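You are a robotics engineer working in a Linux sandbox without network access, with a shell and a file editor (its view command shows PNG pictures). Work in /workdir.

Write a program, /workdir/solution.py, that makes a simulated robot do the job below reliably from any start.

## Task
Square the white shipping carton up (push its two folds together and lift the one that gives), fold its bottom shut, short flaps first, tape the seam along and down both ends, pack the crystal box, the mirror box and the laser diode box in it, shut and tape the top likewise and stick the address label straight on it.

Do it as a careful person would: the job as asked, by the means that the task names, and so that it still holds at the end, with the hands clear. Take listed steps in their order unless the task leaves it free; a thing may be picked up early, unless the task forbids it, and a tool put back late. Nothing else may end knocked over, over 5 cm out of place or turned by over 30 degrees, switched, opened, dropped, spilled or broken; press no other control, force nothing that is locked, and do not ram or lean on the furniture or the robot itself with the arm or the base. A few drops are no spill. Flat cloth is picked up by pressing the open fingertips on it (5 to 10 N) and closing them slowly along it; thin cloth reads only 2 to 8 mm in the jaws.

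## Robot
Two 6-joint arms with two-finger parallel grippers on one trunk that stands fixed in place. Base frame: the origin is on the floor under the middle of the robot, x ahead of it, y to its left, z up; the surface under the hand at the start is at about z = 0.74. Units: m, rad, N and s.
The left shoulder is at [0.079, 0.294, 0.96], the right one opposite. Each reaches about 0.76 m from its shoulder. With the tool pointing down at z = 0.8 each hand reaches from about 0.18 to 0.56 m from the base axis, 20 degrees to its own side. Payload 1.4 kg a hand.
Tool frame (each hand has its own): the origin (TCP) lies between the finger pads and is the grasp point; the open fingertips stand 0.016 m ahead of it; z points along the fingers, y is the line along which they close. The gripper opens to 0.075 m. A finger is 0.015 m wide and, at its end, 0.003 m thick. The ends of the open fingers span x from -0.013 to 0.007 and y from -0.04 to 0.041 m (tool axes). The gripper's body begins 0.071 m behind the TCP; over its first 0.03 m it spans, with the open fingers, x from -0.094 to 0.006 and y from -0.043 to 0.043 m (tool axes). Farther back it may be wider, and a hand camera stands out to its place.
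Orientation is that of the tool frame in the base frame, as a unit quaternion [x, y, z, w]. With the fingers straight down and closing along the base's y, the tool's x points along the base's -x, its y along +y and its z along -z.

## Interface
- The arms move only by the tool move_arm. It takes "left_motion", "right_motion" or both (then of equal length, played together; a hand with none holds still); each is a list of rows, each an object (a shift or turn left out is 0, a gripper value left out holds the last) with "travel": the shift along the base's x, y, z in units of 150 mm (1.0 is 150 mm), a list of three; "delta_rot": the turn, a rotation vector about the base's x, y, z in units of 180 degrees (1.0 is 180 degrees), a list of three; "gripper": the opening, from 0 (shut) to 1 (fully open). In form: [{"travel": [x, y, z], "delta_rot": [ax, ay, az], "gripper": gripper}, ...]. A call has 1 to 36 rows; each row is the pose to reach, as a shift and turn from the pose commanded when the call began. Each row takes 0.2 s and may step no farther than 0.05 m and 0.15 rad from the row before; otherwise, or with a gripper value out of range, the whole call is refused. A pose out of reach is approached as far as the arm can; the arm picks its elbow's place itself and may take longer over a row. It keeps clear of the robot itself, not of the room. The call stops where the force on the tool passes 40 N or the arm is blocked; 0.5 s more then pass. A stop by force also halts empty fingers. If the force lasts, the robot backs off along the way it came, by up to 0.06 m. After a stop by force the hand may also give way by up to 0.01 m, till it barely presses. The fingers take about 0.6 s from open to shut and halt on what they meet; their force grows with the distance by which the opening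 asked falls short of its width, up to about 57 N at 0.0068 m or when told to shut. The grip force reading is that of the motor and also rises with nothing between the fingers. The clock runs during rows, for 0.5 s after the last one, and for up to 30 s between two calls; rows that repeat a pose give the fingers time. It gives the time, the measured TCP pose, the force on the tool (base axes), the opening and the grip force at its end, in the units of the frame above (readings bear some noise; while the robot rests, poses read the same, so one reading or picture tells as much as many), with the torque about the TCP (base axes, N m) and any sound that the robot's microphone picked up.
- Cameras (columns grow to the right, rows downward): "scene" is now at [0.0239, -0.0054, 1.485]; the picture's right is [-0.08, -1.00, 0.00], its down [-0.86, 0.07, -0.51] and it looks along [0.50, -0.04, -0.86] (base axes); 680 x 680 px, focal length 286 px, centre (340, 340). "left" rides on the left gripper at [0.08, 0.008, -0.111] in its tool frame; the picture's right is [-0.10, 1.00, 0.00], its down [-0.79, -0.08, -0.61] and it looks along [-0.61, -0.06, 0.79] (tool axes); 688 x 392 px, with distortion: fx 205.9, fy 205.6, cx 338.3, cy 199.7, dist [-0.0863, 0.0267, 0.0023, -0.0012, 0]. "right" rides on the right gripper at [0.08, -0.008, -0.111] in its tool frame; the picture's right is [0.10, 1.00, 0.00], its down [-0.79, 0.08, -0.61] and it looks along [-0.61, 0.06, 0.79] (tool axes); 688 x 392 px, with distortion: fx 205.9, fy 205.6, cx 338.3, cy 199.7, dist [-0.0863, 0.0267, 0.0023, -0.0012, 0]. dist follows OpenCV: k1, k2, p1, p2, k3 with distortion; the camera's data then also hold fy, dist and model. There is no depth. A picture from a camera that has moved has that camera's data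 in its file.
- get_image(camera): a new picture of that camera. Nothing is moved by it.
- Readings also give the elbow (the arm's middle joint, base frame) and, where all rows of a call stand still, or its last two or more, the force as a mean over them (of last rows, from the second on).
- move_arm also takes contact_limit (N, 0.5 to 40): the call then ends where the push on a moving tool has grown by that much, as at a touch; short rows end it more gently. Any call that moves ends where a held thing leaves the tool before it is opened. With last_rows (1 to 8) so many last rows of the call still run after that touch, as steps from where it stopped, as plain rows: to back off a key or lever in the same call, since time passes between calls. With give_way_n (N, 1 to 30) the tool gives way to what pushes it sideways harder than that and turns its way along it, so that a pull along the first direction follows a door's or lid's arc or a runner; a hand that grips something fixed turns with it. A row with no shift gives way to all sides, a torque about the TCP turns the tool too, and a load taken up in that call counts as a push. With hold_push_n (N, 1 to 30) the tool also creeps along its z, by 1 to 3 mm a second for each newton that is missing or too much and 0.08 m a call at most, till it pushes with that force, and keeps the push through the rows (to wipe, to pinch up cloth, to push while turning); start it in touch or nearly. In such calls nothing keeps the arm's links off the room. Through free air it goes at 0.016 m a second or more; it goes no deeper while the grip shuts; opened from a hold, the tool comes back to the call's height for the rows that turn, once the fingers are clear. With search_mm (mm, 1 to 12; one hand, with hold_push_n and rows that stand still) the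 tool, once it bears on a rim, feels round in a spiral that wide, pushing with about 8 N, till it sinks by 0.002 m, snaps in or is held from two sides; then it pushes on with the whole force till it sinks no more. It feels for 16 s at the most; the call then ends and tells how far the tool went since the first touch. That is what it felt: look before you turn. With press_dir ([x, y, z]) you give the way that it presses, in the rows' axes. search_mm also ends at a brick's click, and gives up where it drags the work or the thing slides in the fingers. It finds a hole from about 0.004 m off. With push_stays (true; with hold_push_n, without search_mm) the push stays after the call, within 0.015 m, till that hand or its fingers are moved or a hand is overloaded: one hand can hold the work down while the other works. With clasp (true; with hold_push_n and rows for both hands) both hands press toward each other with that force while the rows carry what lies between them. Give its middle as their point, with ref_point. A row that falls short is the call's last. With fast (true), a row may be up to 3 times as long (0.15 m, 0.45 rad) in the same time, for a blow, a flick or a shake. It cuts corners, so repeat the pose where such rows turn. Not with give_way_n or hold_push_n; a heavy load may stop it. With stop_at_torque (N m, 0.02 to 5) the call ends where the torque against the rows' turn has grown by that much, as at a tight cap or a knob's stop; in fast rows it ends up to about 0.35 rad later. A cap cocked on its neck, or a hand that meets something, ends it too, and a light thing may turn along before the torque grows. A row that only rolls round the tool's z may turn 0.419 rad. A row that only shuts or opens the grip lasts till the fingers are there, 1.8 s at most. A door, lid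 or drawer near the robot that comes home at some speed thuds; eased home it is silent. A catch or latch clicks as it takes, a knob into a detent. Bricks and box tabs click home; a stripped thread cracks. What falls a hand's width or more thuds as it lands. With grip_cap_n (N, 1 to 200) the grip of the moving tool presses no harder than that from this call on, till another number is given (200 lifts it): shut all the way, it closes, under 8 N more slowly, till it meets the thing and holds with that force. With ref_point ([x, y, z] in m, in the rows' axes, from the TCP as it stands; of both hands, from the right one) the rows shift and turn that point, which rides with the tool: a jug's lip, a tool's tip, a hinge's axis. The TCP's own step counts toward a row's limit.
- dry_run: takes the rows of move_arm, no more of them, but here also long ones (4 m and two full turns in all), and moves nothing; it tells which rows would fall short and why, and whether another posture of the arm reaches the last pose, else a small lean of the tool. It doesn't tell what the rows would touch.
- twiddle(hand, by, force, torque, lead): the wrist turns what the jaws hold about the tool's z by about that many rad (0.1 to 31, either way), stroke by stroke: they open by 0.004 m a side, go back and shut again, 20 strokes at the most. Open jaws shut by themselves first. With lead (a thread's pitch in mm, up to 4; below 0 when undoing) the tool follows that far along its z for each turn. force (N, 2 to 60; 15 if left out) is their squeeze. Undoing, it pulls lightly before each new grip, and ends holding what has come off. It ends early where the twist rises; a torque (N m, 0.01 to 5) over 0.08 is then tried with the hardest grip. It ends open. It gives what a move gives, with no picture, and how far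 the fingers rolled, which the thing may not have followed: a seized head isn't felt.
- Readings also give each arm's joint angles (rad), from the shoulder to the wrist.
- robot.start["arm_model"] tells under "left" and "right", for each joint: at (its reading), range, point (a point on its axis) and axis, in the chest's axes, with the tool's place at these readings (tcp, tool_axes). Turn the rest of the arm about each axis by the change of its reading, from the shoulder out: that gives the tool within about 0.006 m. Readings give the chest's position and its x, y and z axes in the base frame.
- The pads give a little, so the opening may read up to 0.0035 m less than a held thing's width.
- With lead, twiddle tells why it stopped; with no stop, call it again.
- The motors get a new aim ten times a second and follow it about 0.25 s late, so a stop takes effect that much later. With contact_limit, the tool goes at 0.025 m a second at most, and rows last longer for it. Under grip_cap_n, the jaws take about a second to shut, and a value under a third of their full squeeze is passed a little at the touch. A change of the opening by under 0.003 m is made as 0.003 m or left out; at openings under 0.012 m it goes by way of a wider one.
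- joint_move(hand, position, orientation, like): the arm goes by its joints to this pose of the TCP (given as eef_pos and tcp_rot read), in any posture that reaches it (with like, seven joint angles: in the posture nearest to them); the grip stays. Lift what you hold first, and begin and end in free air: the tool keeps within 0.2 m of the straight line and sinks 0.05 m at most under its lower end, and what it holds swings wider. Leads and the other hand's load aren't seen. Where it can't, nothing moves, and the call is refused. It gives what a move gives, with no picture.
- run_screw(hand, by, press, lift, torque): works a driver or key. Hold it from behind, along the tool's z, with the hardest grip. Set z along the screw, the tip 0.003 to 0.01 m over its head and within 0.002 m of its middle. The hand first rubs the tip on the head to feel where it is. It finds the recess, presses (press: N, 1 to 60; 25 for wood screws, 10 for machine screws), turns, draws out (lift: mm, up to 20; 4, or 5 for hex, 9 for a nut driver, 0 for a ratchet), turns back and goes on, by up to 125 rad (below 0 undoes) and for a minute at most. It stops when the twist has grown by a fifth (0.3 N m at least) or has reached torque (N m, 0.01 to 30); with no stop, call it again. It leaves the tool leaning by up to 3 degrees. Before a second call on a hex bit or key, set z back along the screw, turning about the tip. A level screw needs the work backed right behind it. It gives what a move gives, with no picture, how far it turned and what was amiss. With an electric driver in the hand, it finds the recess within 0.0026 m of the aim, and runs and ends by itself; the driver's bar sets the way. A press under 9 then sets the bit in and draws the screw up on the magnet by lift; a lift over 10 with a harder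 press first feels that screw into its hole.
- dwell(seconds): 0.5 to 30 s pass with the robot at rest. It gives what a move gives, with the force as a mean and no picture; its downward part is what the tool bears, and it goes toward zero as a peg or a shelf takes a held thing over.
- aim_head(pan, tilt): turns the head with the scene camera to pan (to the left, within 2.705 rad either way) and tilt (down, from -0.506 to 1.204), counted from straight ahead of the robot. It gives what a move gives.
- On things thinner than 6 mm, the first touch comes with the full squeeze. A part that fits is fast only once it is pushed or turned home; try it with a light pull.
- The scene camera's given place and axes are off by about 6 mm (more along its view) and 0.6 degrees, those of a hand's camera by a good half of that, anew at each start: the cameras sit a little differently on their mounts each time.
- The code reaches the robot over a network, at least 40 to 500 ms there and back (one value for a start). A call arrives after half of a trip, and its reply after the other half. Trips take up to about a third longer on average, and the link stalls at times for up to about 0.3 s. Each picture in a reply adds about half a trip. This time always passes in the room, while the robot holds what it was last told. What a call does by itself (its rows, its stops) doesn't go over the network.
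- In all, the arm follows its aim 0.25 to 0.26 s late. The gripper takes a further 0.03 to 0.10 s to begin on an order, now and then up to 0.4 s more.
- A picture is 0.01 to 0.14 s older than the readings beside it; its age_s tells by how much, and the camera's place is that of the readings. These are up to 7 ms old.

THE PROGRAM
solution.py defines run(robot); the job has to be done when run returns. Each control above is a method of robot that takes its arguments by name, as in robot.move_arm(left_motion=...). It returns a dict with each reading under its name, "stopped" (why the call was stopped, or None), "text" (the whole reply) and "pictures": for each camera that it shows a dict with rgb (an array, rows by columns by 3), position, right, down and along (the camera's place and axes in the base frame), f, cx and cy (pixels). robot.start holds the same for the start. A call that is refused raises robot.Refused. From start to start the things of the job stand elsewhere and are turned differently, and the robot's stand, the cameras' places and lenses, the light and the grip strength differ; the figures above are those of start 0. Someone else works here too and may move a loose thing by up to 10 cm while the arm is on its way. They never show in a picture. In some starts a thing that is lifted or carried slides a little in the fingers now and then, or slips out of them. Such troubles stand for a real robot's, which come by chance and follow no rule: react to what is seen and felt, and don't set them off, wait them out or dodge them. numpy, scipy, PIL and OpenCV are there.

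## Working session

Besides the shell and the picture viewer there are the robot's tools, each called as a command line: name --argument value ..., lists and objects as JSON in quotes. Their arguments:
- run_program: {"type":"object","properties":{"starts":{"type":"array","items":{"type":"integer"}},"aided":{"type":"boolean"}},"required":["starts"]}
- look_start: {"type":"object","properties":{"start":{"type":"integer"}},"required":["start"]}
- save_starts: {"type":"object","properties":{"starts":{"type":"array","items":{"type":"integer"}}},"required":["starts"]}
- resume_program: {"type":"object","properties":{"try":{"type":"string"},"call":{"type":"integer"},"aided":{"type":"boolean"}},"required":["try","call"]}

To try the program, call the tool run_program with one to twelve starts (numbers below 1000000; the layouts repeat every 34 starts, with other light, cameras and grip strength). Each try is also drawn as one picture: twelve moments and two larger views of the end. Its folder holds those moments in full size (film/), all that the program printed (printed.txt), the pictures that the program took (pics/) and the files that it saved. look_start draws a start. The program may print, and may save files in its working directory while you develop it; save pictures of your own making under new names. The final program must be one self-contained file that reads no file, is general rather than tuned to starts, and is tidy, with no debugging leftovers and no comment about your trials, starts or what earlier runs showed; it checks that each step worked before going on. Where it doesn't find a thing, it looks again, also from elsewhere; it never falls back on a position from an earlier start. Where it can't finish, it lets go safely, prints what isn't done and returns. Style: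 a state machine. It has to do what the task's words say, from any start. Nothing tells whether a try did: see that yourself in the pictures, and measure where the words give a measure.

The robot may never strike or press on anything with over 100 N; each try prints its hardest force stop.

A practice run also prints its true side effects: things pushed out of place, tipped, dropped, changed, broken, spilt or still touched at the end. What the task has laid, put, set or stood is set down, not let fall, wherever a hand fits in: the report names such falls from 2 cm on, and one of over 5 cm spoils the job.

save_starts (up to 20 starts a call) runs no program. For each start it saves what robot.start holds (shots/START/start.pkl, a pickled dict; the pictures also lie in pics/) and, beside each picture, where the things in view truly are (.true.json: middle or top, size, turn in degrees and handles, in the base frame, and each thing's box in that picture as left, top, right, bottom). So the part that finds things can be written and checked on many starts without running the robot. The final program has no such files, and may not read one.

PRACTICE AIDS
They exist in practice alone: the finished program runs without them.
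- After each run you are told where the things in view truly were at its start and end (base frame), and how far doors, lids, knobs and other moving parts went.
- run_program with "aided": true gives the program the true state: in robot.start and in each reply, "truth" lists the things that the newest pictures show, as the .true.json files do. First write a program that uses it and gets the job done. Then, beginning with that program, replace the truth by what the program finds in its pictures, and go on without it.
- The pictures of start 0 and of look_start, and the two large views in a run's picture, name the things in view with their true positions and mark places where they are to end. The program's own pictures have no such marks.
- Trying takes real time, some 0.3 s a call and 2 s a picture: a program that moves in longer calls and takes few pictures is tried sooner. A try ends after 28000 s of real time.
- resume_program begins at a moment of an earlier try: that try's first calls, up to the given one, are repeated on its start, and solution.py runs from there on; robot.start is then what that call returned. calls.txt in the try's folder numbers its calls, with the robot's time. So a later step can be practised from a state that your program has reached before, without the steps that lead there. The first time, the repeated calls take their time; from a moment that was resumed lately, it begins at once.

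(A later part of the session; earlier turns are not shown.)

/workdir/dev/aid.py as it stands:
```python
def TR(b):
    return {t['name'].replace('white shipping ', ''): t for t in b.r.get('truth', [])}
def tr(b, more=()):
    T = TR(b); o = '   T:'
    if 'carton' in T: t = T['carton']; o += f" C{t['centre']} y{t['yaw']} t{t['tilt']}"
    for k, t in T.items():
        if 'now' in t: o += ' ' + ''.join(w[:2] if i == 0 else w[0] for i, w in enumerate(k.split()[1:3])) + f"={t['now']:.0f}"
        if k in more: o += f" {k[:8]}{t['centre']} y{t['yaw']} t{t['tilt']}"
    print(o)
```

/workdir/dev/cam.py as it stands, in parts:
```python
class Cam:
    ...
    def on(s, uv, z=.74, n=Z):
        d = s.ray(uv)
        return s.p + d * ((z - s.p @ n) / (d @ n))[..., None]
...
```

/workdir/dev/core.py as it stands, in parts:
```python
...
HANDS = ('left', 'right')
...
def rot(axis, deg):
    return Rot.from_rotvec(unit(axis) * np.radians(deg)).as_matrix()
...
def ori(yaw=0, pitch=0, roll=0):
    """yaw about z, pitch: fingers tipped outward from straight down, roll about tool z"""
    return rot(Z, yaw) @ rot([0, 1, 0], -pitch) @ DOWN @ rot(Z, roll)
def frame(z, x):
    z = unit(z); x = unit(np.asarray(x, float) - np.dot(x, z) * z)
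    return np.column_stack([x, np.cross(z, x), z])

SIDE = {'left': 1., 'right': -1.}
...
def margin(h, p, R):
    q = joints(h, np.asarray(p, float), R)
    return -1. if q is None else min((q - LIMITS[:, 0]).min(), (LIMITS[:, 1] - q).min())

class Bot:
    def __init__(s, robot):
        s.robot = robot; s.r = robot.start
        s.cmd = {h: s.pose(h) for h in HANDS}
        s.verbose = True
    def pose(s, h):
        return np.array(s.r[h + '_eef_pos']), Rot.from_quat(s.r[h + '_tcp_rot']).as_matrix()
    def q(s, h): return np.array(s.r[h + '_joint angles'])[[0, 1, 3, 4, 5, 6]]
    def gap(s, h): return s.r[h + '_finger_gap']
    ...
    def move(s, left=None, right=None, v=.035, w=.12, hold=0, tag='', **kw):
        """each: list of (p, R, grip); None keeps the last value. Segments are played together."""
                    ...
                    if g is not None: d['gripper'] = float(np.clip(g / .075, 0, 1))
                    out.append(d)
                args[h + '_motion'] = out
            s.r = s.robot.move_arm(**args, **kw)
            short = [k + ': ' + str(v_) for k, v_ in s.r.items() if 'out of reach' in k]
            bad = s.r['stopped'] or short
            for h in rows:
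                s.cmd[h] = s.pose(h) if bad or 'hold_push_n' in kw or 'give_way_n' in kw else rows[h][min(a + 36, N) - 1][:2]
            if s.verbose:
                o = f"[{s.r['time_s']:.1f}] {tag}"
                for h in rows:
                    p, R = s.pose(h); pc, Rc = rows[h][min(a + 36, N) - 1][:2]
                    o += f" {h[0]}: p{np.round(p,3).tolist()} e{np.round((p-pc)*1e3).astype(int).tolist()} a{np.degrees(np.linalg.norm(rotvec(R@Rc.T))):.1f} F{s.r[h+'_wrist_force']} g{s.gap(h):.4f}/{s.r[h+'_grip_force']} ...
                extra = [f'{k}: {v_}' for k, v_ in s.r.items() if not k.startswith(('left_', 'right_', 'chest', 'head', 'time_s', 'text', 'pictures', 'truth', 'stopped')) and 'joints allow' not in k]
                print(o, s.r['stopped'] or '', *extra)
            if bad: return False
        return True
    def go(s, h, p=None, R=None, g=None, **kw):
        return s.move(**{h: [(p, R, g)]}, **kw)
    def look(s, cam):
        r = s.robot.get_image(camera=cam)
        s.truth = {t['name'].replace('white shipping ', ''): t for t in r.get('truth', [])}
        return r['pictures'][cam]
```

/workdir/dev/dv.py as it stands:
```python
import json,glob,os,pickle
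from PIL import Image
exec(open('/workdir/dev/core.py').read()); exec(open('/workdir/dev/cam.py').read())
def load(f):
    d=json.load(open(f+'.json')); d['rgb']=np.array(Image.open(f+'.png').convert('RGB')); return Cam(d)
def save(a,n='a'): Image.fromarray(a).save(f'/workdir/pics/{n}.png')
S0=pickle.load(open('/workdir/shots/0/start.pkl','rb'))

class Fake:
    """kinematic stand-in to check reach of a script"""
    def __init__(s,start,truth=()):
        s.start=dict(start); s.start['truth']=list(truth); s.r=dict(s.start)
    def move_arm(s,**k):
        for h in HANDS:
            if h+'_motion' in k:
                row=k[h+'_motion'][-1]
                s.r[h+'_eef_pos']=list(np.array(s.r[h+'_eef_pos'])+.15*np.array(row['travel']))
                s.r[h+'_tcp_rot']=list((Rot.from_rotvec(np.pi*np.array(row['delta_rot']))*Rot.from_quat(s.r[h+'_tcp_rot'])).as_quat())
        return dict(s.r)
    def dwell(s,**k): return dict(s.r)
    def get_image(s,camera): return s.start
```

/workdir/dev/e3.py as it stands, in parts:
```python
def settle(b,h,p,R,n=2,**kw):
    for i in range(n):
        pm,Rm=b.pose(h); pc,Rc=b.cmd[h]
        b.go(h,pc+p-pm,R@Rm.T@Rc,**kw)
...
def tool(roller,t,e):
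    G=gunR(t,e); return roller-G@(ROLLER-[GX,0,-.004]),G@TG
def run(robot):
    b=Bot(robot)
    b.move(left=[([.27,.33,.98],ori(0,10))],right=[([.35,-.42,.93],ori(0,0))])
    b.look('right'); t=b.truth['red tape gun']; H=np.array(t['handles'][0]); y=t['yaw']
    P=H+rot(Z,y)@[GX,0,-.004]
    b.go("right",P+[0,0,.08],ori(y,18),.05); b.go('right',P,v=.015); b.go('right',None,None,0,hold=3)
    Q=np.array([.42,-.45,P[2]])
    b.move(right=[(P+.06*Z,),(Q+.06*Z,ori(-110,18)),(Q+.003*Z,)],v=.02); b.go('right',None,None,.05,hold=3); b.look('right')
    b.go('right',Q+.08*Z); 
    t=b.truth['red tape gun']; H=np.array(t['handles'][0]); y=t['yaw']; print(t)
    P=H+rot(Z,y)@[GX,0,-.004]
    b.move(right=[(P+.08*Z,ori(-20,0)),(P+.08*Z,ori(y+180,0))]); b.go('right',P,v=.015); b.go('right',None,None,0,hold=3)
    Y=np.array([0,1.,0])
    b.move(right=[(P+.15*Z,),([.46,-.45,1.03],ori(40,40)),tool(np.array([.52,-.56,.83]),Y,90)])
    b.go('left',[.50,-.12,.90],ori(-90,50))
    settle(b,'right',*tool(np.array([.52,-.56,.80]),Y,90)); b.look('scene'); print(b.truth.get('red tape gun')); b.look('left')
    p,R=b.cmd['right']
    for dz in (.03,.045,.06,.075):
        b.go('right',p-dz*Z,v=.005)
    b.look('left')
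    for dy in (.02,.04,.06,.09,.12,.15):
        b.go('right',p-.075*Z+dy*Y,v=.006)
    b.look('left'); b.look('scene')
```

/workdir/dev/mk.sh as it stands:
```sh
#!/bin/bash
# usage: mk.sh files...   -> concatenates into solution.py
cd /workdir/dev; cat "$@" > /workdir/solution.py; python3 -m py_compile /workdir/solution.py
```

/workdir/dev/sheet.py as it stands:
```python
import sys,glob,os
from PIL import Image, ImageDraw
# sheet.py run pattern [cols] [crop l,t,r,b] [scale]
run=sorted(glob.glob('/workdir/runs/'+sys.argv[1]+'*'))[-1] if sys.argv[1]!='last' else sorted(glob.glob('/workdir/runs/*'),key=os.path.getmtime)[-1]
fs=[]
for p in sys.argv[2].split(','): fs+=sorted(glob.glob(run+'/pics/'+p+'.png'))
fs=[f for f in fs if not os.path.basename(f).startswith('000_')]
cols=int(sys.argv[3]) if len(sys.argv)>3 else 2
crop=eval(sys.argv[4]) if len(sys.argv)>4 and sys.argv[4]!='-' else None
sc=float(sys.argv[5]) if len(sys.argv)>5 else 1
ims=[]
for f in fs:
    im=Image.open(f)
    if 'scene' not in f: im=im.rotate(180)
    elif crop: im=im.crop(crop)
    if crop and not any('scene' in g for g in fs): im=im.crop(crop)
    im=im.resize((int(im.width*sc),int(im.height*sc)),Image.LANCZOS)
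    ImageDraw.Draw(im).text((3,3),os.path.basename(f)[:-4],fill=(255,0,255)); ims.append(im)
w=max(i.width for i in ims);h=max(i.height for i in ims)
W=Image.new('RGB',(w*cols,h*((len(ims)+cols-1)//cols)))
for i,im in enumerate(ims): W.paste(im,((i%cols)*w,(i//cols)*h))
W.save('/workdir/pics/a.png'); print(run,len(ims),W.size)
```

```bash
cd /workdir; head -16 runs/012*/printed.txt | cut -c1-220; python3 dev/sheet.py last '*_scene,*_left' 2 80,100,680,492 1
```

```text
[2.7]  l: p[0.269, 0.33, 0.98] e[-1, 0, 0] a0.5 F[1.5, -0.7, 1.2] g0.0750/0.0 r: p[0.35, -0.42, 0.93] e[0, 0, 0] a0.6 F[-0.5, 0.2, 0.8] g0.0750/0.0 
[5.2]  r: p[0.497, -0.518, 0.846] e[-2, 1, 2] a0.3 F[-4.1, 1.4, 0.3] g0.0501/0.0 
[7.1]  r: p[0.5, -0.519, 0.769] e[1, 0, 4] a0.6 F[-0.3, -0.9, 0.7] g0.0501/0.0 
[9.1]  r: p[0.5, -0.52, 0.769] e[2, -1, 4] a0.5 F[-2.0, 1.1, 0.3] g0.0218/53.2 
[14.3]  r: p[0.418, -0.446, 0.768] e[-2, 4, 0] a1.4 F[-2.1, 0.1, 0.0] g0.0218/53.7 
[16.1]  r: p[0.418, -0.447, 0.769] e[-3, 3, 1] a1.0 F[-0.3, 0.6, 0.1] g0.0498/0.0 
[18.1]  r: p[0.419, -0.446, 0.842] e[-1, 4, -3] a0.8 F[-1.3, -0.3, -1.9] g0.0498/0.0 
{'name': 'red tape gun', 'centre': [0.413, -0.503, 0.769], 'size': [0.307, 0.125, 0.058], 'yaw': -110.0, 'tilt': 0, 'foot_top_z': [0.74, 0.798], 'handles': [[0.429, -0.409, 0.769]]}
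[24.7]  r: p[0.416, -0.443, 0.844] e[-1, -1, -1] a0.5 F[5.8, -0.2, -0.5] g0.0498/0.1 
[26.8]  r: p[0.417, -0.445, 0.768] e[0, -3, 2] a0.4 F[-0.3, 0.4, 1.4] g0.0498/0.0 
[28.6]  r: p[0.417, -0.443, 0.767] e[0, -1, 2] a0.2 F[-2.1, 0.5, 0.4] g0.0218/53.8 
[34.0]  r: p[0.52, -0.588, 0.996] e[-4, 5, -34] a6.5 F[-0.6, 0.7, -2.3] g0.0218/54.1 
[37.9]  l: p[0.501, -0.119, 0.902] e[1, 1, 2] a0.5 F[-7.8, 5.7, -0.8] g0.0750/0.2 
[38.9]  r: p[0.526, -0.593, 0.999] e[-2, 5, -34] a7.1 F[2.9, -2.0, -3.9] g0.0218/54.3 
[40.0]  r: p[0.524, -0.592, 0.995] e[-2, 5, -39] a7.9 F[-2.9, 1.8, -3.2] g0.0218/54.0 
{'name': 'red tape gun', 'centre': [0.522, -0.606, 0.928], 'size': [0.307, 0.125, 0.058], 'yaw': 114.0, 'tilt': 89, 'foot_top_z': [0.772, 1.084], 'handles': [[0.524, -0.592, 1.022]]}
/workdir/runs/012_start20 5 (1376, 1176)
```

View /workdir/pics/a.png

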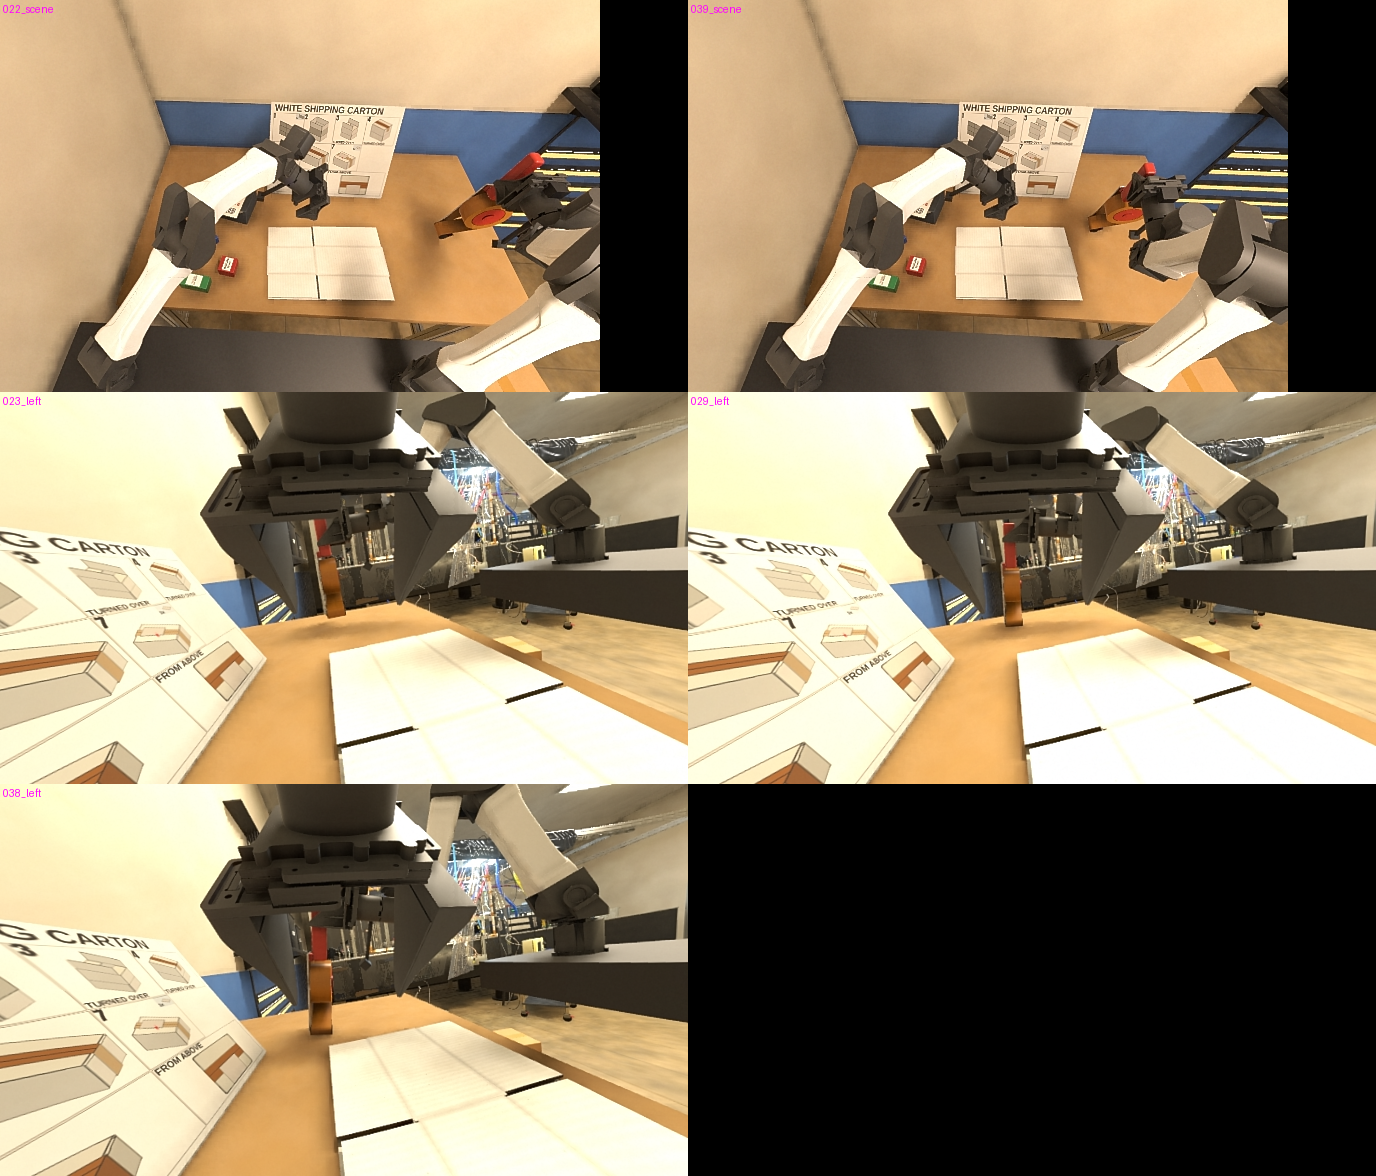

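```bash
cd /workdir; python3 - <<'E'
s=open('dev/e3.py').read()
s=s[:s.index('def run')].replace('GX=.035','GX=-.012')+'''def run(robot):
    b=Bot(robot); Y=np.array([0,1.,0])
    p,R=b.cmd['right']
    b.go('left',[.44,.0,.80],ori(-90,35),v=.03)
    b.go('right',p+.10*Z,rot([0,1,0],-14)@R)
    settle(b,'right',*tool(np.array([.46,-.34,.80]),Y,90),n=3); b.look('scene'); print(b.truth.get('red tape gun'))
    b.go('left',[.44,-.02,.745],v=.01); b.look('left')
    p,R=b.cmd['right']; R=rot([0,1,0],6)@R
    for dz in (.03,.06,.08,.10):
        b.go('right',p-dz*Z,R,v=.005)
    b.look('left')
    for dy in (.02,.04,.06,.09,.12,.15):
        b.go('right',p-.1*Z+dy*Y,v=.006)
    b.look('left'); b.look('scene'); tr(b,['red tape gun']); print(b.truth.keys())
    b.go('right',p-.0*Z+.17*Y,v=.006);b.look('left'); b.look('scene')
'''
open('dev/e3.py','w').write(s)
E
dev/mk.sh core.py aid.py e3.py
```

```text
(no output)
```

resume_program --try "012_start20" --call 31 --aided true

```text
start 20: the program ran to its end; ended at 94 s after 24 calls; force stops 0; side effects: pk carton left is still touched; pk gun is still touched; picture: runs/013_start20/film.png
truly, at the start (base frame, m): white shipping carton middle [0.41, -0.111, 0.742], turned -88.0 degrees; crystal box middle [0.315, 0.209, 0.757], turned 171.0 degrees; white shipping carton inside top [0.365, -0.113, 0.818], turned -88.0 degrees; mirror box middle [0.371, 0.118, 0.757], turned -10.0 degrees; laser diode box middle [0.462, 0.199, 0.755], turned 42.0 degrees; address label middle [0.578, 0.125, 0.815], turned -105.0 degrees; white shipping carton front bottom flap middle [0.321, -0.114, 0.742], turned to 0.0 degrees (shut 90.0, open 0.0); white shipping carton left bottom flap middle [0.324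, -0.079, 0.748], turned to 0.0 degrees (shut 90.0, open 0.0); white shipping carton back bottom flap middle [0.326, -0.264, 0.751], turned to 0.0 degrees (shut 90.0, open 0.0); white shipping carton left wall middle [0.409, -0.076, 0.748], turned to 2.0 degrees (shut 90.0, open 0.0); white shipping carton back wall middle [0.415, -0.261, 0.751], turned to 178.0 degrees (shut 90.0, open 0.0); white shipping carton left top flap middle [0.493, -0.073, 0.748], turned to 0.0 degrees (shut 90.0, open 0.0); white shipping carton front top flap middle [0.498, -0.108, 0.742], turned to 0.0 degrees (shut 90.0, open 0.0); white shipping carton back top flap middle [0.503, -0.258, 0.751], turned to 0.0 degrees (shut 90.0, open 0.0); label feeder middle [0.604, 0.119, 0.777], turned -105.0 degrees
truly, at the end (base frame, m): white shipping carton middle [0.417, -0.127, 0.742], turned -89.0 degrees; crystal box middle [0.315, 0.209, 0.757], turned 171.0 degrees; white shipping carton inside top [0.372, -0.127, 0.818], turned -89.0 degrees; mirror box middle [0.371, 0.118, 0.757], turned -10.0 degrees; laser diode box middle [0.462, 0.199, 0.755], turned 42.0 degrees; white shipping carton left wall middle [0.416, -0.092, 0.748], turned to 2.0 degrees (shut 90.0, open 0.0); white shipping carton left top flap middle [0.501, -0.091, 0.748], turned to 0.0 degrees (shut 90.0, open 0.0); white shipping carton front top flap middle [0.506, -0.126, 0.742], turned to 0.0 degrees (shut 90.0, open 0.0); red tape gun middle [0.441, -0.232, 0.94], turned -155.0 degrees; white shipping carton left bottom flap middle [0.331, -0.092, 0.748], turned to 0.0 degrees (shut 90.0, open 0.0); white shipping carton front bottom flap middle [0.328, -0.128, 0.742], turned to 0.0 degrees (shut 90.0, open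 0.0); label feeder middle [0.604, 0.119, 0.777], turned -105.0 degrees; white shipping carton back wall middle [0.418, -0.277, 0.751], turned to 178.0 degrees (shut 90.0, open 0.0); white shipping carton back top flap middle [0.507, -0.276, 0.751], turned to 0.5 degrees (shut 90.0, open 0.0); white shipping carton back bottom flap middle [0.329, -0.278, 0.751], turned to 0.0 degrees (shut 90.0, open 0.0); leaflet middle [0.78, -0.201, 0.873], turned -91.0 degrees
truly, parts that move: white shipping carton front bottom flap turns from 90 (shut) to 0 (open) degrees: 0 at the start, 0 to 0 on the way, 0 at the end; white shipping carton left bottom flap turns from 90 (shut) to 0 (open) degrees: 0 at the start, 0 to 0 on the way, 0 at the end; white shipping carton back bottom flap turns from 90 (shut) to 0 (open) degrees: 0 at the start, 0 to 0 on the way, 0 at the end; white shipping carton left wall turns from 90 (shut) to 0 (open) degrees: 2 at the start, 2 to 2 on the way, 2 at the end; white shipping carton back wall turns from 90 (shut) to 0 (open) degrees: 178 at the start, 178 to 178 on the way, 178 at the end; white shipping carton left top flap turns from 90 (shut) to 0 (open) degrees: 0 at the start, 0 to 0 on the way, 0 at the end; white shipping carton front top flap turns from 90 (shut) to 0 (open) degrees: 0 at the start, 0 to 0 on the way, 0 at the end; white shipping carton back top flap turns from 90 (shut) to 0 (open) degrees: 0 at the start, 0 to 0.5 on the way, 0.5 at the end
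[61.0]  l: p[0.438, -0.0, 0.794] e[-2, 0, -6] a1.2 F[3.3, -2.1, -0.8] g0.0750/0.0 
!! reach  right 2 3 [ 0.53  -0.456  1.104] [-0.45403528  0.2991553   2.32021289 -1.56718147  0.39468045  0.05027471]
[62.5]  r: p[0.527, -0.449, 1.022] e[-3, 7, -82] a16.6 F[1.2, -1.9, -7.4] g0.0218/54.1 
[63.9]  r: p[0.46, -0.369, 1.046] e[-7, 10, -82] a17.0 F[3.8, -1.8, -4.1] g0.0218/54.3 
[65.0]  r: p[0.462, -0.372, 1.046] e[-9, 11, -83] a17.3 F[-2.3, 0.4, -4.0] g0.0218/54.2 
[66.0]  r: p[0.464, -0.372, 1.043] e[-9, 11, -86] a17.5 F[-0.9, 0.1, -5.0] g0.0218/53.8 
{'name': 'red tape gun', 'centre': [0.449, -0.388, 0.933], 'size': [0.307, 0.125, 0.058], 'yaw': 177.0, 'tilt': 84, 'foot_top_z': [0.777, 1.089], 'handles': [[0.459, -0.371, 1.026]]}
[68.5]  l: p[0.447, -0.024, 0.768] e[7, -4, 23] a2.1 F[-3.5, 4.8, 8.8] g0.0750/0.0 
[71.3]  r: p[0.463, -0.372, 1.02] e[-10, 12, -80] a16.3 F[-0.4, -0.8, -7.7] g0.0218/54.1 
[73.3]  r: p[0.467, -0.375, 1.016] e[-6, 9, -53] a11.7 F[-0.2, 0.7, -1.3] g0.0218/53.9 
[75.0]  r: p[0.471, -0.374, 1.016] e[-2, 10, -33] a7.9 F[-0.1, -0.6, 2.5] g0.0218/54.5 
[76.6]  r: p[0.474, -0.376, 1.016] e[1, 8, -13] a4.8 F[-0.1, 0.1, 5.9] g0.0218/54.3 
[78.8]  r: p[0.475, -0.36, 1.017] e[2, 3, -13] a4.1 F[-0.2, -2.6, 3.0] g0.0218/54.3 
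[80.4]  r: p[0.475, -0.339, 1.017] e[2, 5, -13] a4.7 F[2.4, -1.5, 2.7] g0.0218/54.3 
[82.0]  r: p[0.475, -0.318, 1.016] e[2, 6, -13] a5.1 F[1.5, -1.5, 2.9] g0.0218/53.9 
[83.8]  r: p[0.474, -0.287, 1.016] e[1, 7, -13] a6.0 F[-0.3, -1.5, 3.5] g0.0218/54.0 
[85.6]  r: p[0.473, -0.257, 1.016] e[0, 6, -14] a6.8 F[1.0, -1.8, 3.0] g0.0218/54.4 
[87.4]  r: p[0.473, -0.226, 1.015] e[0, 7, -14] a7.7 F[-0.6, -1.8, 4.4] g0.0218/54.2 
   T: C[0.417, -0.127, 0.742] y-89.0 t0 lew=2 let=0 frt=0 red tape[0.474, -0.245, 0.907] y-5.0 t92 leb=0 frb=0 baw=178 bat=0 bab=0
dict_keys(['carton', 'crystal box', 'carton inside', 'mirror box', 'laser diode box', 'address label', 'carton left wall', 'carton left top flap', 'carton front top flap', 'red tape gun', 'carton left bottom flap', 'carton front bottom flap', 'label feeder', 'carton back wall', 'carton back top flap', 'carton back bottom flap'])
[92.5]  r: p[0.464, -0.205, 1.046] e[-9, 8, -83] a15.0 F[-2.0, -2.2, -4.4] g0.0218/54.3
```

```bash
cd /workdir; python3 dev/sheet.py last '*_left,*_scene' 3 160,110,560,392 1
```

```text
/workdir/runs/013_start20 8 (2064, 1176)
```

View /workdir/pics/a.png

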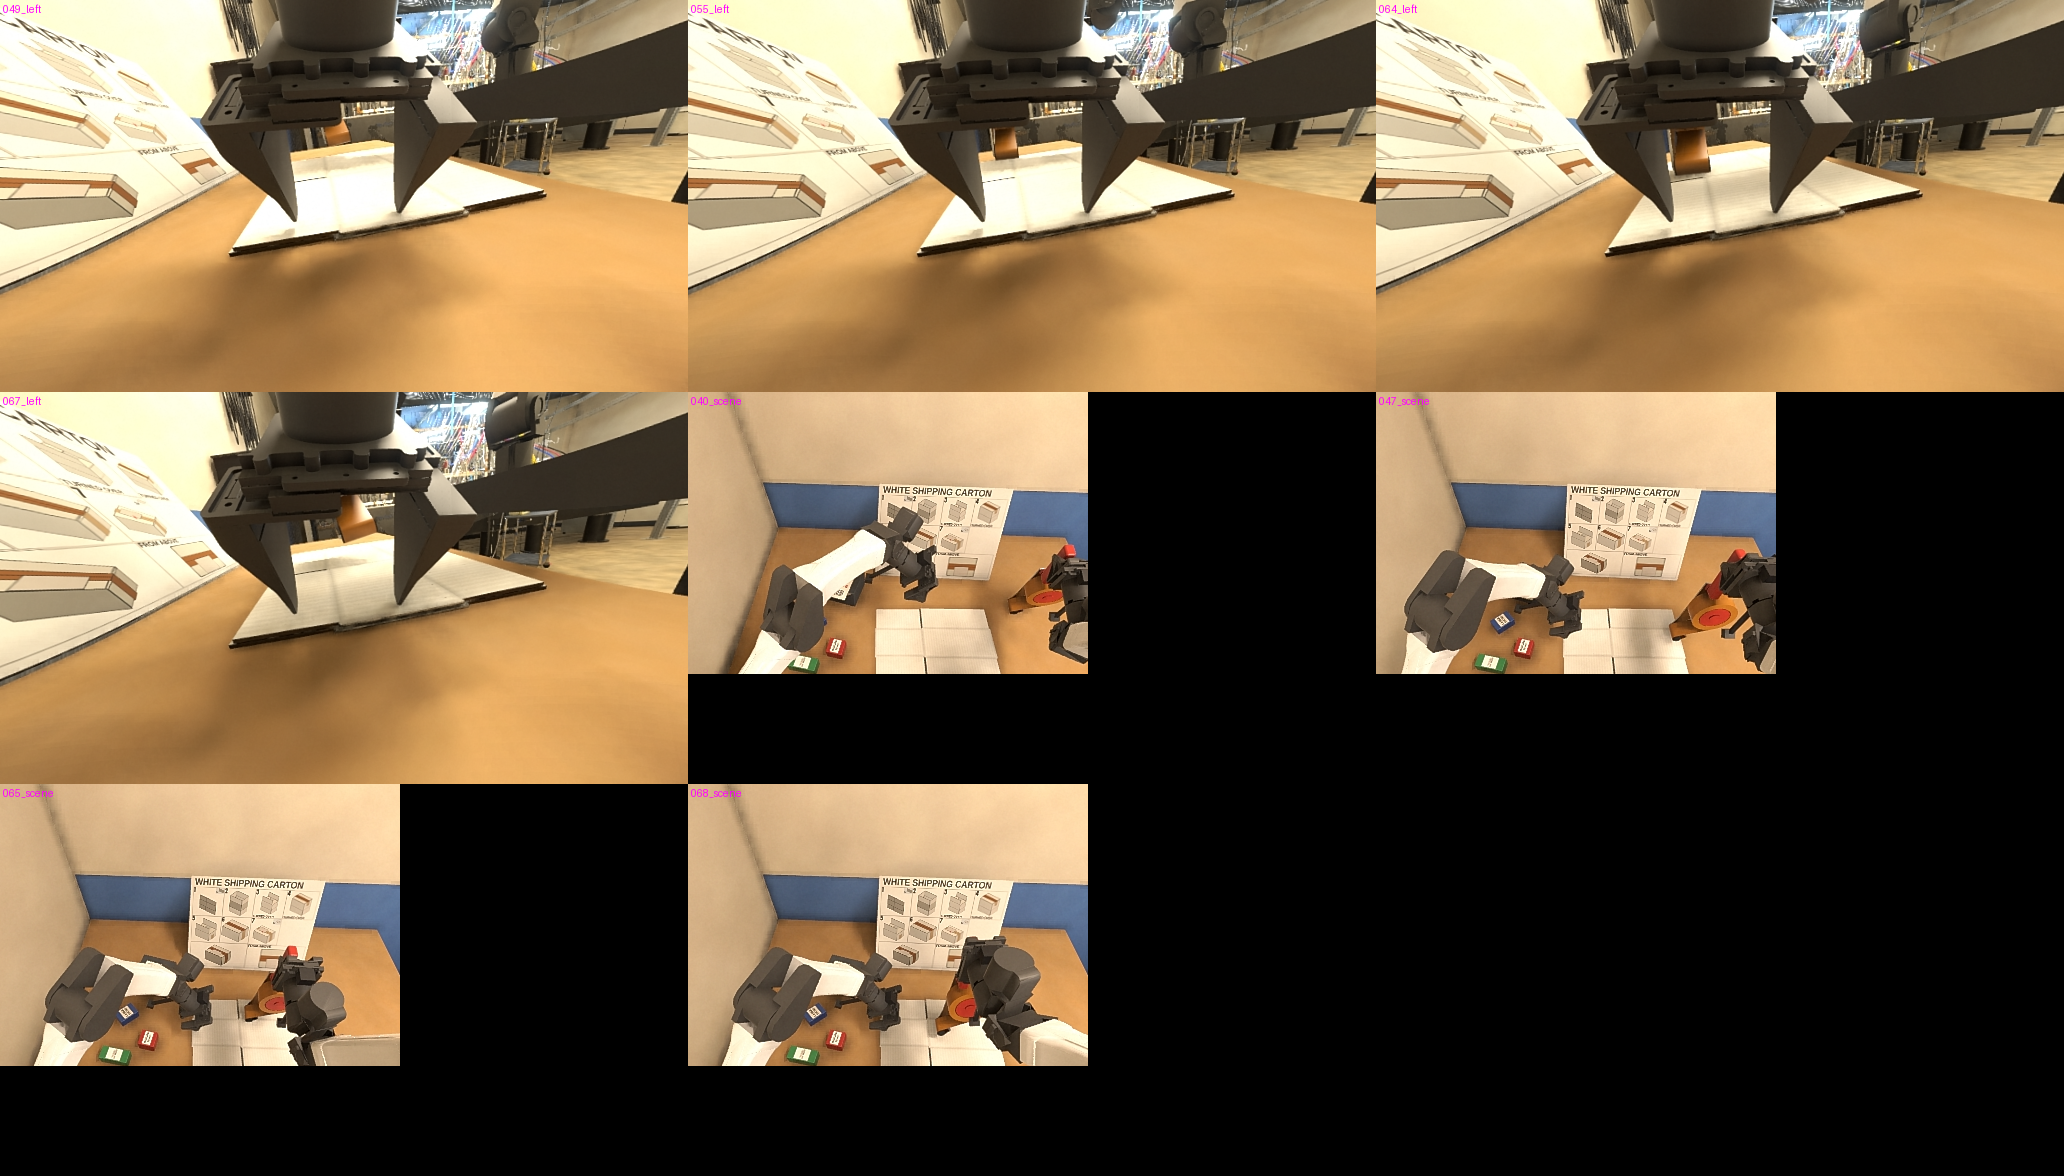

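```bash
cd /workdir; python3 - <<'E'
s=open('dev/core.py').read()
s=s.replace("        s.verbose = True\n","""        s.verbose = True
        for line in globals().get('RESUME', []):
            if line[0] <= s.r['time_s'] + .01: s.cmd = {h: (np.array(c[0]), np.array(c[1])) for h, c in line[1].items()}
""")
s=s.replace("            if s.verbose:\n","""            print([s.r['time_s'], {h: [c[0].tolist(), c[1].tolist()] for h, c in s.cmd.items()}, {k: v_ for k, v_ in s.r.items() if k.startswith(('left_', 'right_'))}], file=open('cmds.txt', 'a'))
            if s.verbose:
""")
open('dev/core.py','w').write(s)
E
cat > dev/mkr.sh <<'E'
#!/bin/bash
# usage: mkr.sh run call files...  -> solution.py with the commanded pose of that moment
cd /workdir/dev; r=$1; c=$2; shift 2
python3 - "$r" "$c" > /tmp/res.py <<'P'
import sys,glob
d=glob.glob('/workdir/runs/'+sys.argv[1]+'*')[0]
t=[float(l.split()[1]) for l in open(d+'/calls.txt') if l.split()[0]==sys.argv[2]][0]
L=[eval(l)[:2] for l in open(d+'/cmds.txt')]
print('RESUME =',[l for l in L if l[0]<=t+.01][-1:])
P
cat /tmp/res.py "$@" > /workdir/solution.py; python3 -m py_compile /workdir/solution.py
E
chmod +x dev/mkr.sh
python3 - <<'E'
s=open('/workdir/dev/e3.py').read()
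s=s[:s.index('def run')]+'''def run(robot):
    b=Bot(robot); Y=np.array([0,1.,0])
    p,R=b.pose('right')
    robot.joint_move(hand='right',position=[.5,-.3,1.09],orientation=Rot.from_matrix(ori(0,85)).as_quat().tolist()); b.cmd['right']=(np.array([.5,-.3,1.09]),ori(0,85))
    def press(y,e,d,**k):
        p,R=tool(np.array([.45,y,.765-d]),Y,e); b.go('right',p,rot([0,1,0],d*60)@R,tag=f'y{y} e{e} d{d}',**k)
    press(-.35,90,-.07); press(-.35,90,.07,v=.006); press(-.28,90,.07,v=.006); b.look('left'); 
    press(-.35,90,.07,v=.006); b.look('left')
    press(-.33,115,.04,v=.006,w=.04); press(-.33,128,.04,v=.006,w=.04);press(-.26,128,.04,v=.006); b.look('left'); b.look('scene')
    press(-.26,50,.02,v=.01,w=.05); press(-.18,50,.02,v=.006); b.look('left'); b.look('scene')
'''
open('/workdir/dev/e3.py','w').write(s)
E
dev/mk.sh core.py aid.py e3.py; tail -3 runs/013*/calls.txt
```

```text
53 92.5 s move_arm
54 92.8 s get_image
55 93.3 s get_image
```

resume_program --try "013_start20" --call 53 --aided true

```text
start 20: the program ran to its end; ended at 130 s after 16 calls; force stops 0; side effects: pk carton left is still touched; pk gun is still touched; picture: runs/014_start20/film.png
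truly, at the start (base frame, m): white shipping carton middle [0.41, -0.111, 0.742], turned -88.0 degrees; crystal box middle [0.315, 0.209, 0.757], turned 171.0 degrees; white shipping carton inside top [0.365, -0.113, 0.818], turned -88.0 degrees; mirror box middle [0.371, 0.118, 0.757], turned -10.0 degrees; laser diode box middle [0.462, 0.199, 0.755], turned 42.0 degrees; address label middle [0.578, 0.125, 0.815], turned -105.0 degrees; white shipping carton front bottom flap middle [0.321, -0.114, 0.742], turned to 0.0 degrees (shut 90.0, open 0.0); white shipping carton left bottom flap middle [0.324, -0.079, 0.748], turned to 0.0 degrees (shut 90.0, open 0.0); white shipping carton back bottom flap middle [0.326, -0.264, 0.751], turned to 0.0 degrees (shut 90.0, open 0.0); white shipping carton left wall middle [0.409, -0.076, 0.748], turned to 2.0 degrees (shut 90.0, open 0.0); white shipping carton back wall middle [0.415, -0.261, 0.751], turned to 178.0 degrees (shut 90.0, open 0.0); white shipping carton left top flap middle [0.493, -0.073, 0.748], turned to 0.0 degrees (shut 90.0, open 0.0); white shipping carton front top flap middle [0.498, -0.108, 0.742], turned to 0.0 degrees (shut 90.0, open 0.0); white shipping carton back top flap middle [0.503, -0.258, 0.751], turned to 0.0 degrees (shut 90.0, open 0.0); label feeder middle [0.604, 0.119, 0.777], turned -105.0 degrees
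truly, at the end (base frame, m): white shipping carton middle [0.417, -0.128, 0.742], turned -90.0 degrees; crystal box middle [0.315, 0.209, 0.757], turned 171.0 degrees; mirror box middle [0.371, 0.118, 0.757], turned -10.0 degrees; laser diode box middle [0.462, 0.199, 0.755], turned 42.0 degrees; white shipping carton left wall middle [0.417, -0.093, 0.748], turned to 2.0 degrees (shut 90.0, open 0.0); white shipping carton left top flap middle [0.502, -0.092, 0.748], turned to 0.0 degrees (shut 90.0, open 0.0); white shipping carton front top flap middle [0.506, -0.127, 0.742], turned to 0.1 degrees (shut 90.0, open 0.0); red tape gun middle [0.433, -0.169, 0.899], turned -104.0 degrees; white shipping carton left bottom flap middle [0.332, -0.093, 0.748], turned to 0.0 degrees (shut 90.0, open 0.0); white shipping carton front bottom flap middle [0.328, -0.128, 0.742], turned to 0.0 degrees (shut 90.0, open 0.0); label feeder middle [0.604, 0.119, 0.777], turned -105.0 degrees; white shipping carton back wall middle [0.418, -0.278, 0.751], turned to 178.0 degrees (shut 90.0, open 0.0); white shipping carton back top flap middle [0.507, -0.277, 0.751], turned to 0.5 degrees (shut 90.0, open 0.0); white shipping carton back bottom flap middle [0.329, -0.278, 0.751], turned to 0.0 degrees (shut 90.0, open 0.0); leaflet middle [0.78, -0.201, 0.873], turned -91.0 degrees
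truly, parts that move: white shipping carton front bottom flap turns from 90 (shut) to 0 (open) degrees: 0 at the start, 0 to 0 on the way, 0 at the end; white shipping carton left bottom flap turns from 90 (shut) to 0 (open) degrees: 0 at the start, 0 to 0 on the way, 0 at the end; white shipping carton back bottom flap turns from 90 (shut) to 0 (open) degrees: 0 at the start, 0 to 0 on the way, 0 at the end; white shipping carton left wall turns from 90 (shut) to 0 (open) degrees: 2 at the start, 2 to 2 on the way, 2 at the end; white shipping carton back wall turns from 90 (shut) to 0 (open) degrees: 178 at the start, 178 to 178 on the way, 178 at the end; white shipping carton left top flap turns from 90 (shut) to 0 (open) degrees: 0 at the start, 0 to 0 on the way, 0 at the end; white shipping carton front top flap turns from 90 (shut) to 0 (open) degrees: 0 at the start, 0 to 0.1 on the way, 0.1 at the end; white shipping carton back top flap turns from 90 (shut) to 0 (open) degrees: 0 at the start, 0 to 0.5 on the way, 0.5 at the end
[95.2] y-0.35 e90 d-0.07 r: p[0.45, -0.382, 1.042] e[-4, 1, -39] a7.6 F[2.4, 0.8, -5.2] g0.0218/54.0 
[100.8] y-0.35 e90 d0.07 r: p[0.467, -0.386, 1.014] e[13, -4, 72] a14.3 F[-0.9, -0.1, 10.7] g0.0218/54.3 
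[104.0] y-0.28 e90 d0.07 r: p[0.468, -0.318, 1.013] e[14, -5, 72] a14.7 F[0.8, -2.0, 6.6] g0.0218/54.2 
[107.7] y-0.35 e90 d0.07 r: p[0.467, -0.381, 1.013] e[13, 1, 71] a14.0 F[-0.1, 2.0, 9.1] g0.0218/54.0 
[111.7] y-0.33 e115 d0.04 r: p[0.461, -0.469, 0.967] e[7, -6, 32] a6.4 F[1.3, 0.8, 5.4] g0.0218/54.4 
[114.6] y-0.33 e128 d0.04 r: p[0.459, -0.509, 0.921] e[5, -2, 22] a5.0 F[0.0, -1.7, 4.6] g0.0218/54.1 
[117.8] y-0.26 e128 d0.04 r: p[0.464, -0.449, 0.933] e[10, -12, 34] a6.1 F[0.5, -2.0, 9.3] g0.0218/53.9 
!! reach y-0.26 e50 d0.02 right 4 32 [ 0.454 -0.389  0.908] [-0.43863576  0.40151618  2.75509961 -1.5428711   0.43636152  0.43228252]
[126.2] y-0.26 e50 d0.02 r: p[0.457, -0.123, 0.971] e[3, 3, 16] a3.2 F[0.5, -2.6, 3.3] g0.0218/53.7 
[129.2] y-0.18 e50 d0.02 r: p[0.454, -0.081, 0.958] e[0, -35, 4] a4.6 F[-1.7, -5.4, 2.6] g0.0218/53.9  right hand out of reach, approached as far as the arm can: row 11 (row 11: the arm would meet the other arm; short by 0.006 m and 0.0 rad) the left forearm leant on something, up to 4 N:
```

```bash
cd /workdir; python3 - <<'E'
import glob
from PIL import Image
fs=sorted(glob.glob('runs/014*/pics/*_left.png'))[-4:]+sorted(glob.glob('runs/014*/pics/*_scene.png'))[-2:]
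W=Image.new('RGB',(1200,600))
for i,f in enumerate(fs):
    im=Image.open(f); im=im.rotate(180).crop((240,90,440,240)) if 'left' in f else im.crop((290,250,490,400))
    W.paste(im.resize((400,300),Image.LANCZOS),((i%3)*400,(i//3)*300))
W.save('pics/a.png')
E
```

```text
(no output)
```

View /workdir/pics/a.png

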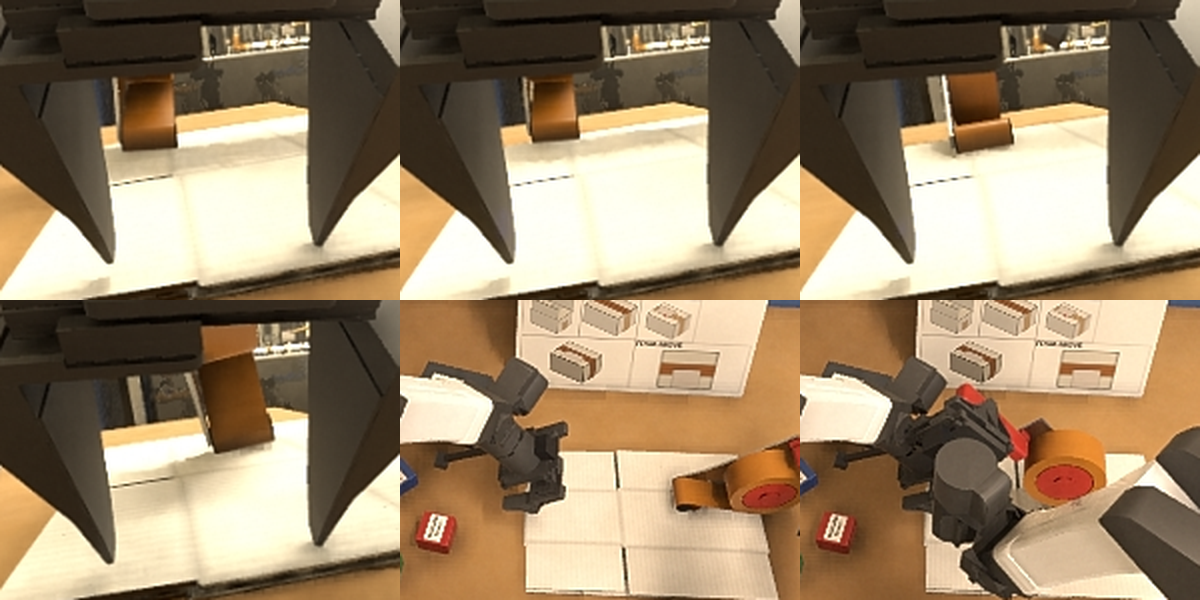

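```bash
cd /workdir; cat > dev/flip.py <<'E'
def clasp_R(M, s, th, beta=60, out=1):
    """s=+1 left hand. th: 0 = hand above the axis, 90 = hand on the near side"""
    d = M @ [np.sin(np.radians(th)), 0, -np.cos(np.radians(th))]; inn = -s * M[:, 1]
    cb, sb = np.cos(np.radians(beta)), np.sin(np.radians(beta))
    return frame(cb * d + sb * inn, out * (sb * d - cb * inn))
E
python3 - <<'E'
exec(open('/workdir/dev/dv.py').read()); exec(open('/workdir/dev/flip.py').read())
np.set_printoptions(precision=3,suppress=True,linewidth=200)
c=load('shots/0/pics/000_scene')
print(c.on(np.array([[80,601],[577,556],[530,420],[200,443.]]),.893))
c=load('runs/004_start1/pics/003_scene')
print('table',c.on(np.array([[209,256],[566,252],[143,466.]]),.74), 'leaflet',c.on(np.array([[339,302],[478,297.]]),.74))
for yc in (-.2,-.1,0):
 for beta in (45,60):
  for out in (1,-1):
    o=f'yc{yc} b{beta} out{out}: '
    for h,s in SIDE.items():
        o+=h[0]+' '
        for th,z in ((90,.84),(75,.84),(60,.84),(30,.92),(0,.9),(-15,.88),(-30,.88)):
            R=clasp_R(np.eye(3),s,th,beta,out); p=np.array([.41,yc+s*.11,z])-R[:,2]*.016
            o+=f'{margin(h,p,R):5.2f} '
    print(o)
E
```

```text
[[-0.07   0.41   0.893]
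 [-0.076 -0.393  0.893]
 [ 0.149 -0.409  0.893]
 [ 0.155  0.263  0.893]]
table [[ 0.929  0.425  0.74 ]
 [ 0.934 -0.774  0.74 ]
 [ 0.247  0.421  0.74 ]] leaflet [[ 0.717 -0.007  0.74 ]
 [ 0.732 -0.426  0.74 ]]
yc-0.2 b45 out1: l -0.17  0.17  0.55  1.17  0.96  0.74  0.33 r -0.77  0.08 -0.08 -0.06  0.08 -0.05 -0.37 
yc-0.2 b45 out-1: l -0.20  0.09  0.15 -0.11 -0.26 -0.29 -0.29 r -0.35  0.22  0.35  0.63  0.20  0.01 -0.25 
yc-0.2 b60 out1: l -0.22  0.04  0.33  0.99  0.76  0.62  0.48 r -0.13 -0.84 -0.95 -0.52 -0.21 -0.22 -0.47 
yc-0.2 b60 out-1: l -0.12  0.09  0.16 -0.14 -0.39 -0.50 -0.59 r -0.45  0.11  0.23  0.27  0.01 -0.12 -0.30 
yc-0.1 b45 out1: l -0.50 -0.11  0.36  0.89  0.87  0.68  0.28 r -0.94 -0.38  0.17  0.45  0.46  0.21 -0.14 
yc-0.1 b45 out-1: l -0.44 -0.11  0.25  0.08  0.00  0.01  0.04 r -0.54  0.04  0.47  0.66  0.51  0.28 -0.01 
yc-0.1 b60 out1: l -0.50 -0.20  0.17  0.77  0.62  0.52  0.42 r -0.73 -0.03  0.22  0.18  0.23  0.14 -0.15 
yc-0.1 b60 out-1: l -0.30 -0.05  0.23  0.06 -0.07 -0.11 -0.11 r -0.32  0.22  0.27  0.41  0.41  0.23  0.00 
yc0 b45 out1: l -0.81 -0.37  0.23  0.75  0.77  0.48  0.09 r -0.81 -0.37  0.23  0.75  0.77  0.48  0.09 
yc0 b45 out-1: l -0.58 -0.18  0.30  0.37  0.37  0.38  0.22 r -0.58 -0.18  0.30  0.37  0.37  0.38  0.22 
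yc0 b60 out1: l -0.72 -0.33  0.18  0.60  0.51  0.47  0.25 r -0.72 -0.33  0.18  0.60  0.51  0.47  0.25 
yc0 b60 out-1: l -0.38 -0.03  0.37  0.44  0.43  0.43  0.37 r -0.38 -0.03  0.37  0.44  0.43  0.43  0.37 
```

```bash
cd /workdir; tail -1 runs/010*/calls.txt; cat > dev/e4.py <<'E'
def run(robot):
    b=Bot(robot)
    b.move(left=[(b.cmd['left'][0]+[0,.03,.03],),(b.cmd['left'][0]+[0,.05,.1],)],right=[(b.cmd['right'][0]+[0,0,.03],),(b.cmd['right'][0]+[0,0,.1],)])
    b.look('scene'); tr(b); t=b.truth['carton']; C=np.array(t['centre']); C[2]=.815; M=rot(Z,t['yaw']+90)
    OUT={'left':1,'right':-1}
    def poses(C,a,sq,off=np.array([0,0,.025]),th0=68):
        o={}
        for h,s in SIDE.items():
            R=clasp_R(M,s,th0-a,52,OUT[h]); p=C+M@(rot([0,1,0],a)@off+[0,s*(.112-sq),0])
            o[h]=(p-R[:,2]*.016,R,.05)
        return o
    def play(L,**k): b.move(**{h:[x[h] for x in L] for h in HANDS},**k); tr(b)
    play([poses(C+.06*Z,0,-.04),poses(C,0,-.03)]); b.look('scene')
    play([poses(C,0,.022)],v=.008); b.look('scene')
    low=lambda a:.075*np.cos(np.radians(a))+.127*np.sin(np.radians(a))
    cen=lambda a,lift:np.array([C[0],C[1],.74+low(a)+lift])
    play([poses(cen(a,.015),a,.022) for a in (0,15,30,45)],v=.015,w=.07); b.look('scene')
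    play([poses(cen(a,.015),a,.022) for a in (60,75,90)],v=.015,w=.07); b.look('scene')
    play([poses(cen(90,-.002),90,.022)],v=.006)
    play([poses(cen(90,-.002),90,-.04)],v=.01); b.look('scene')
E
dev/mk.sh core.py aid.py flip.py e4.py
```

```text
46 161.8 s get_image
```

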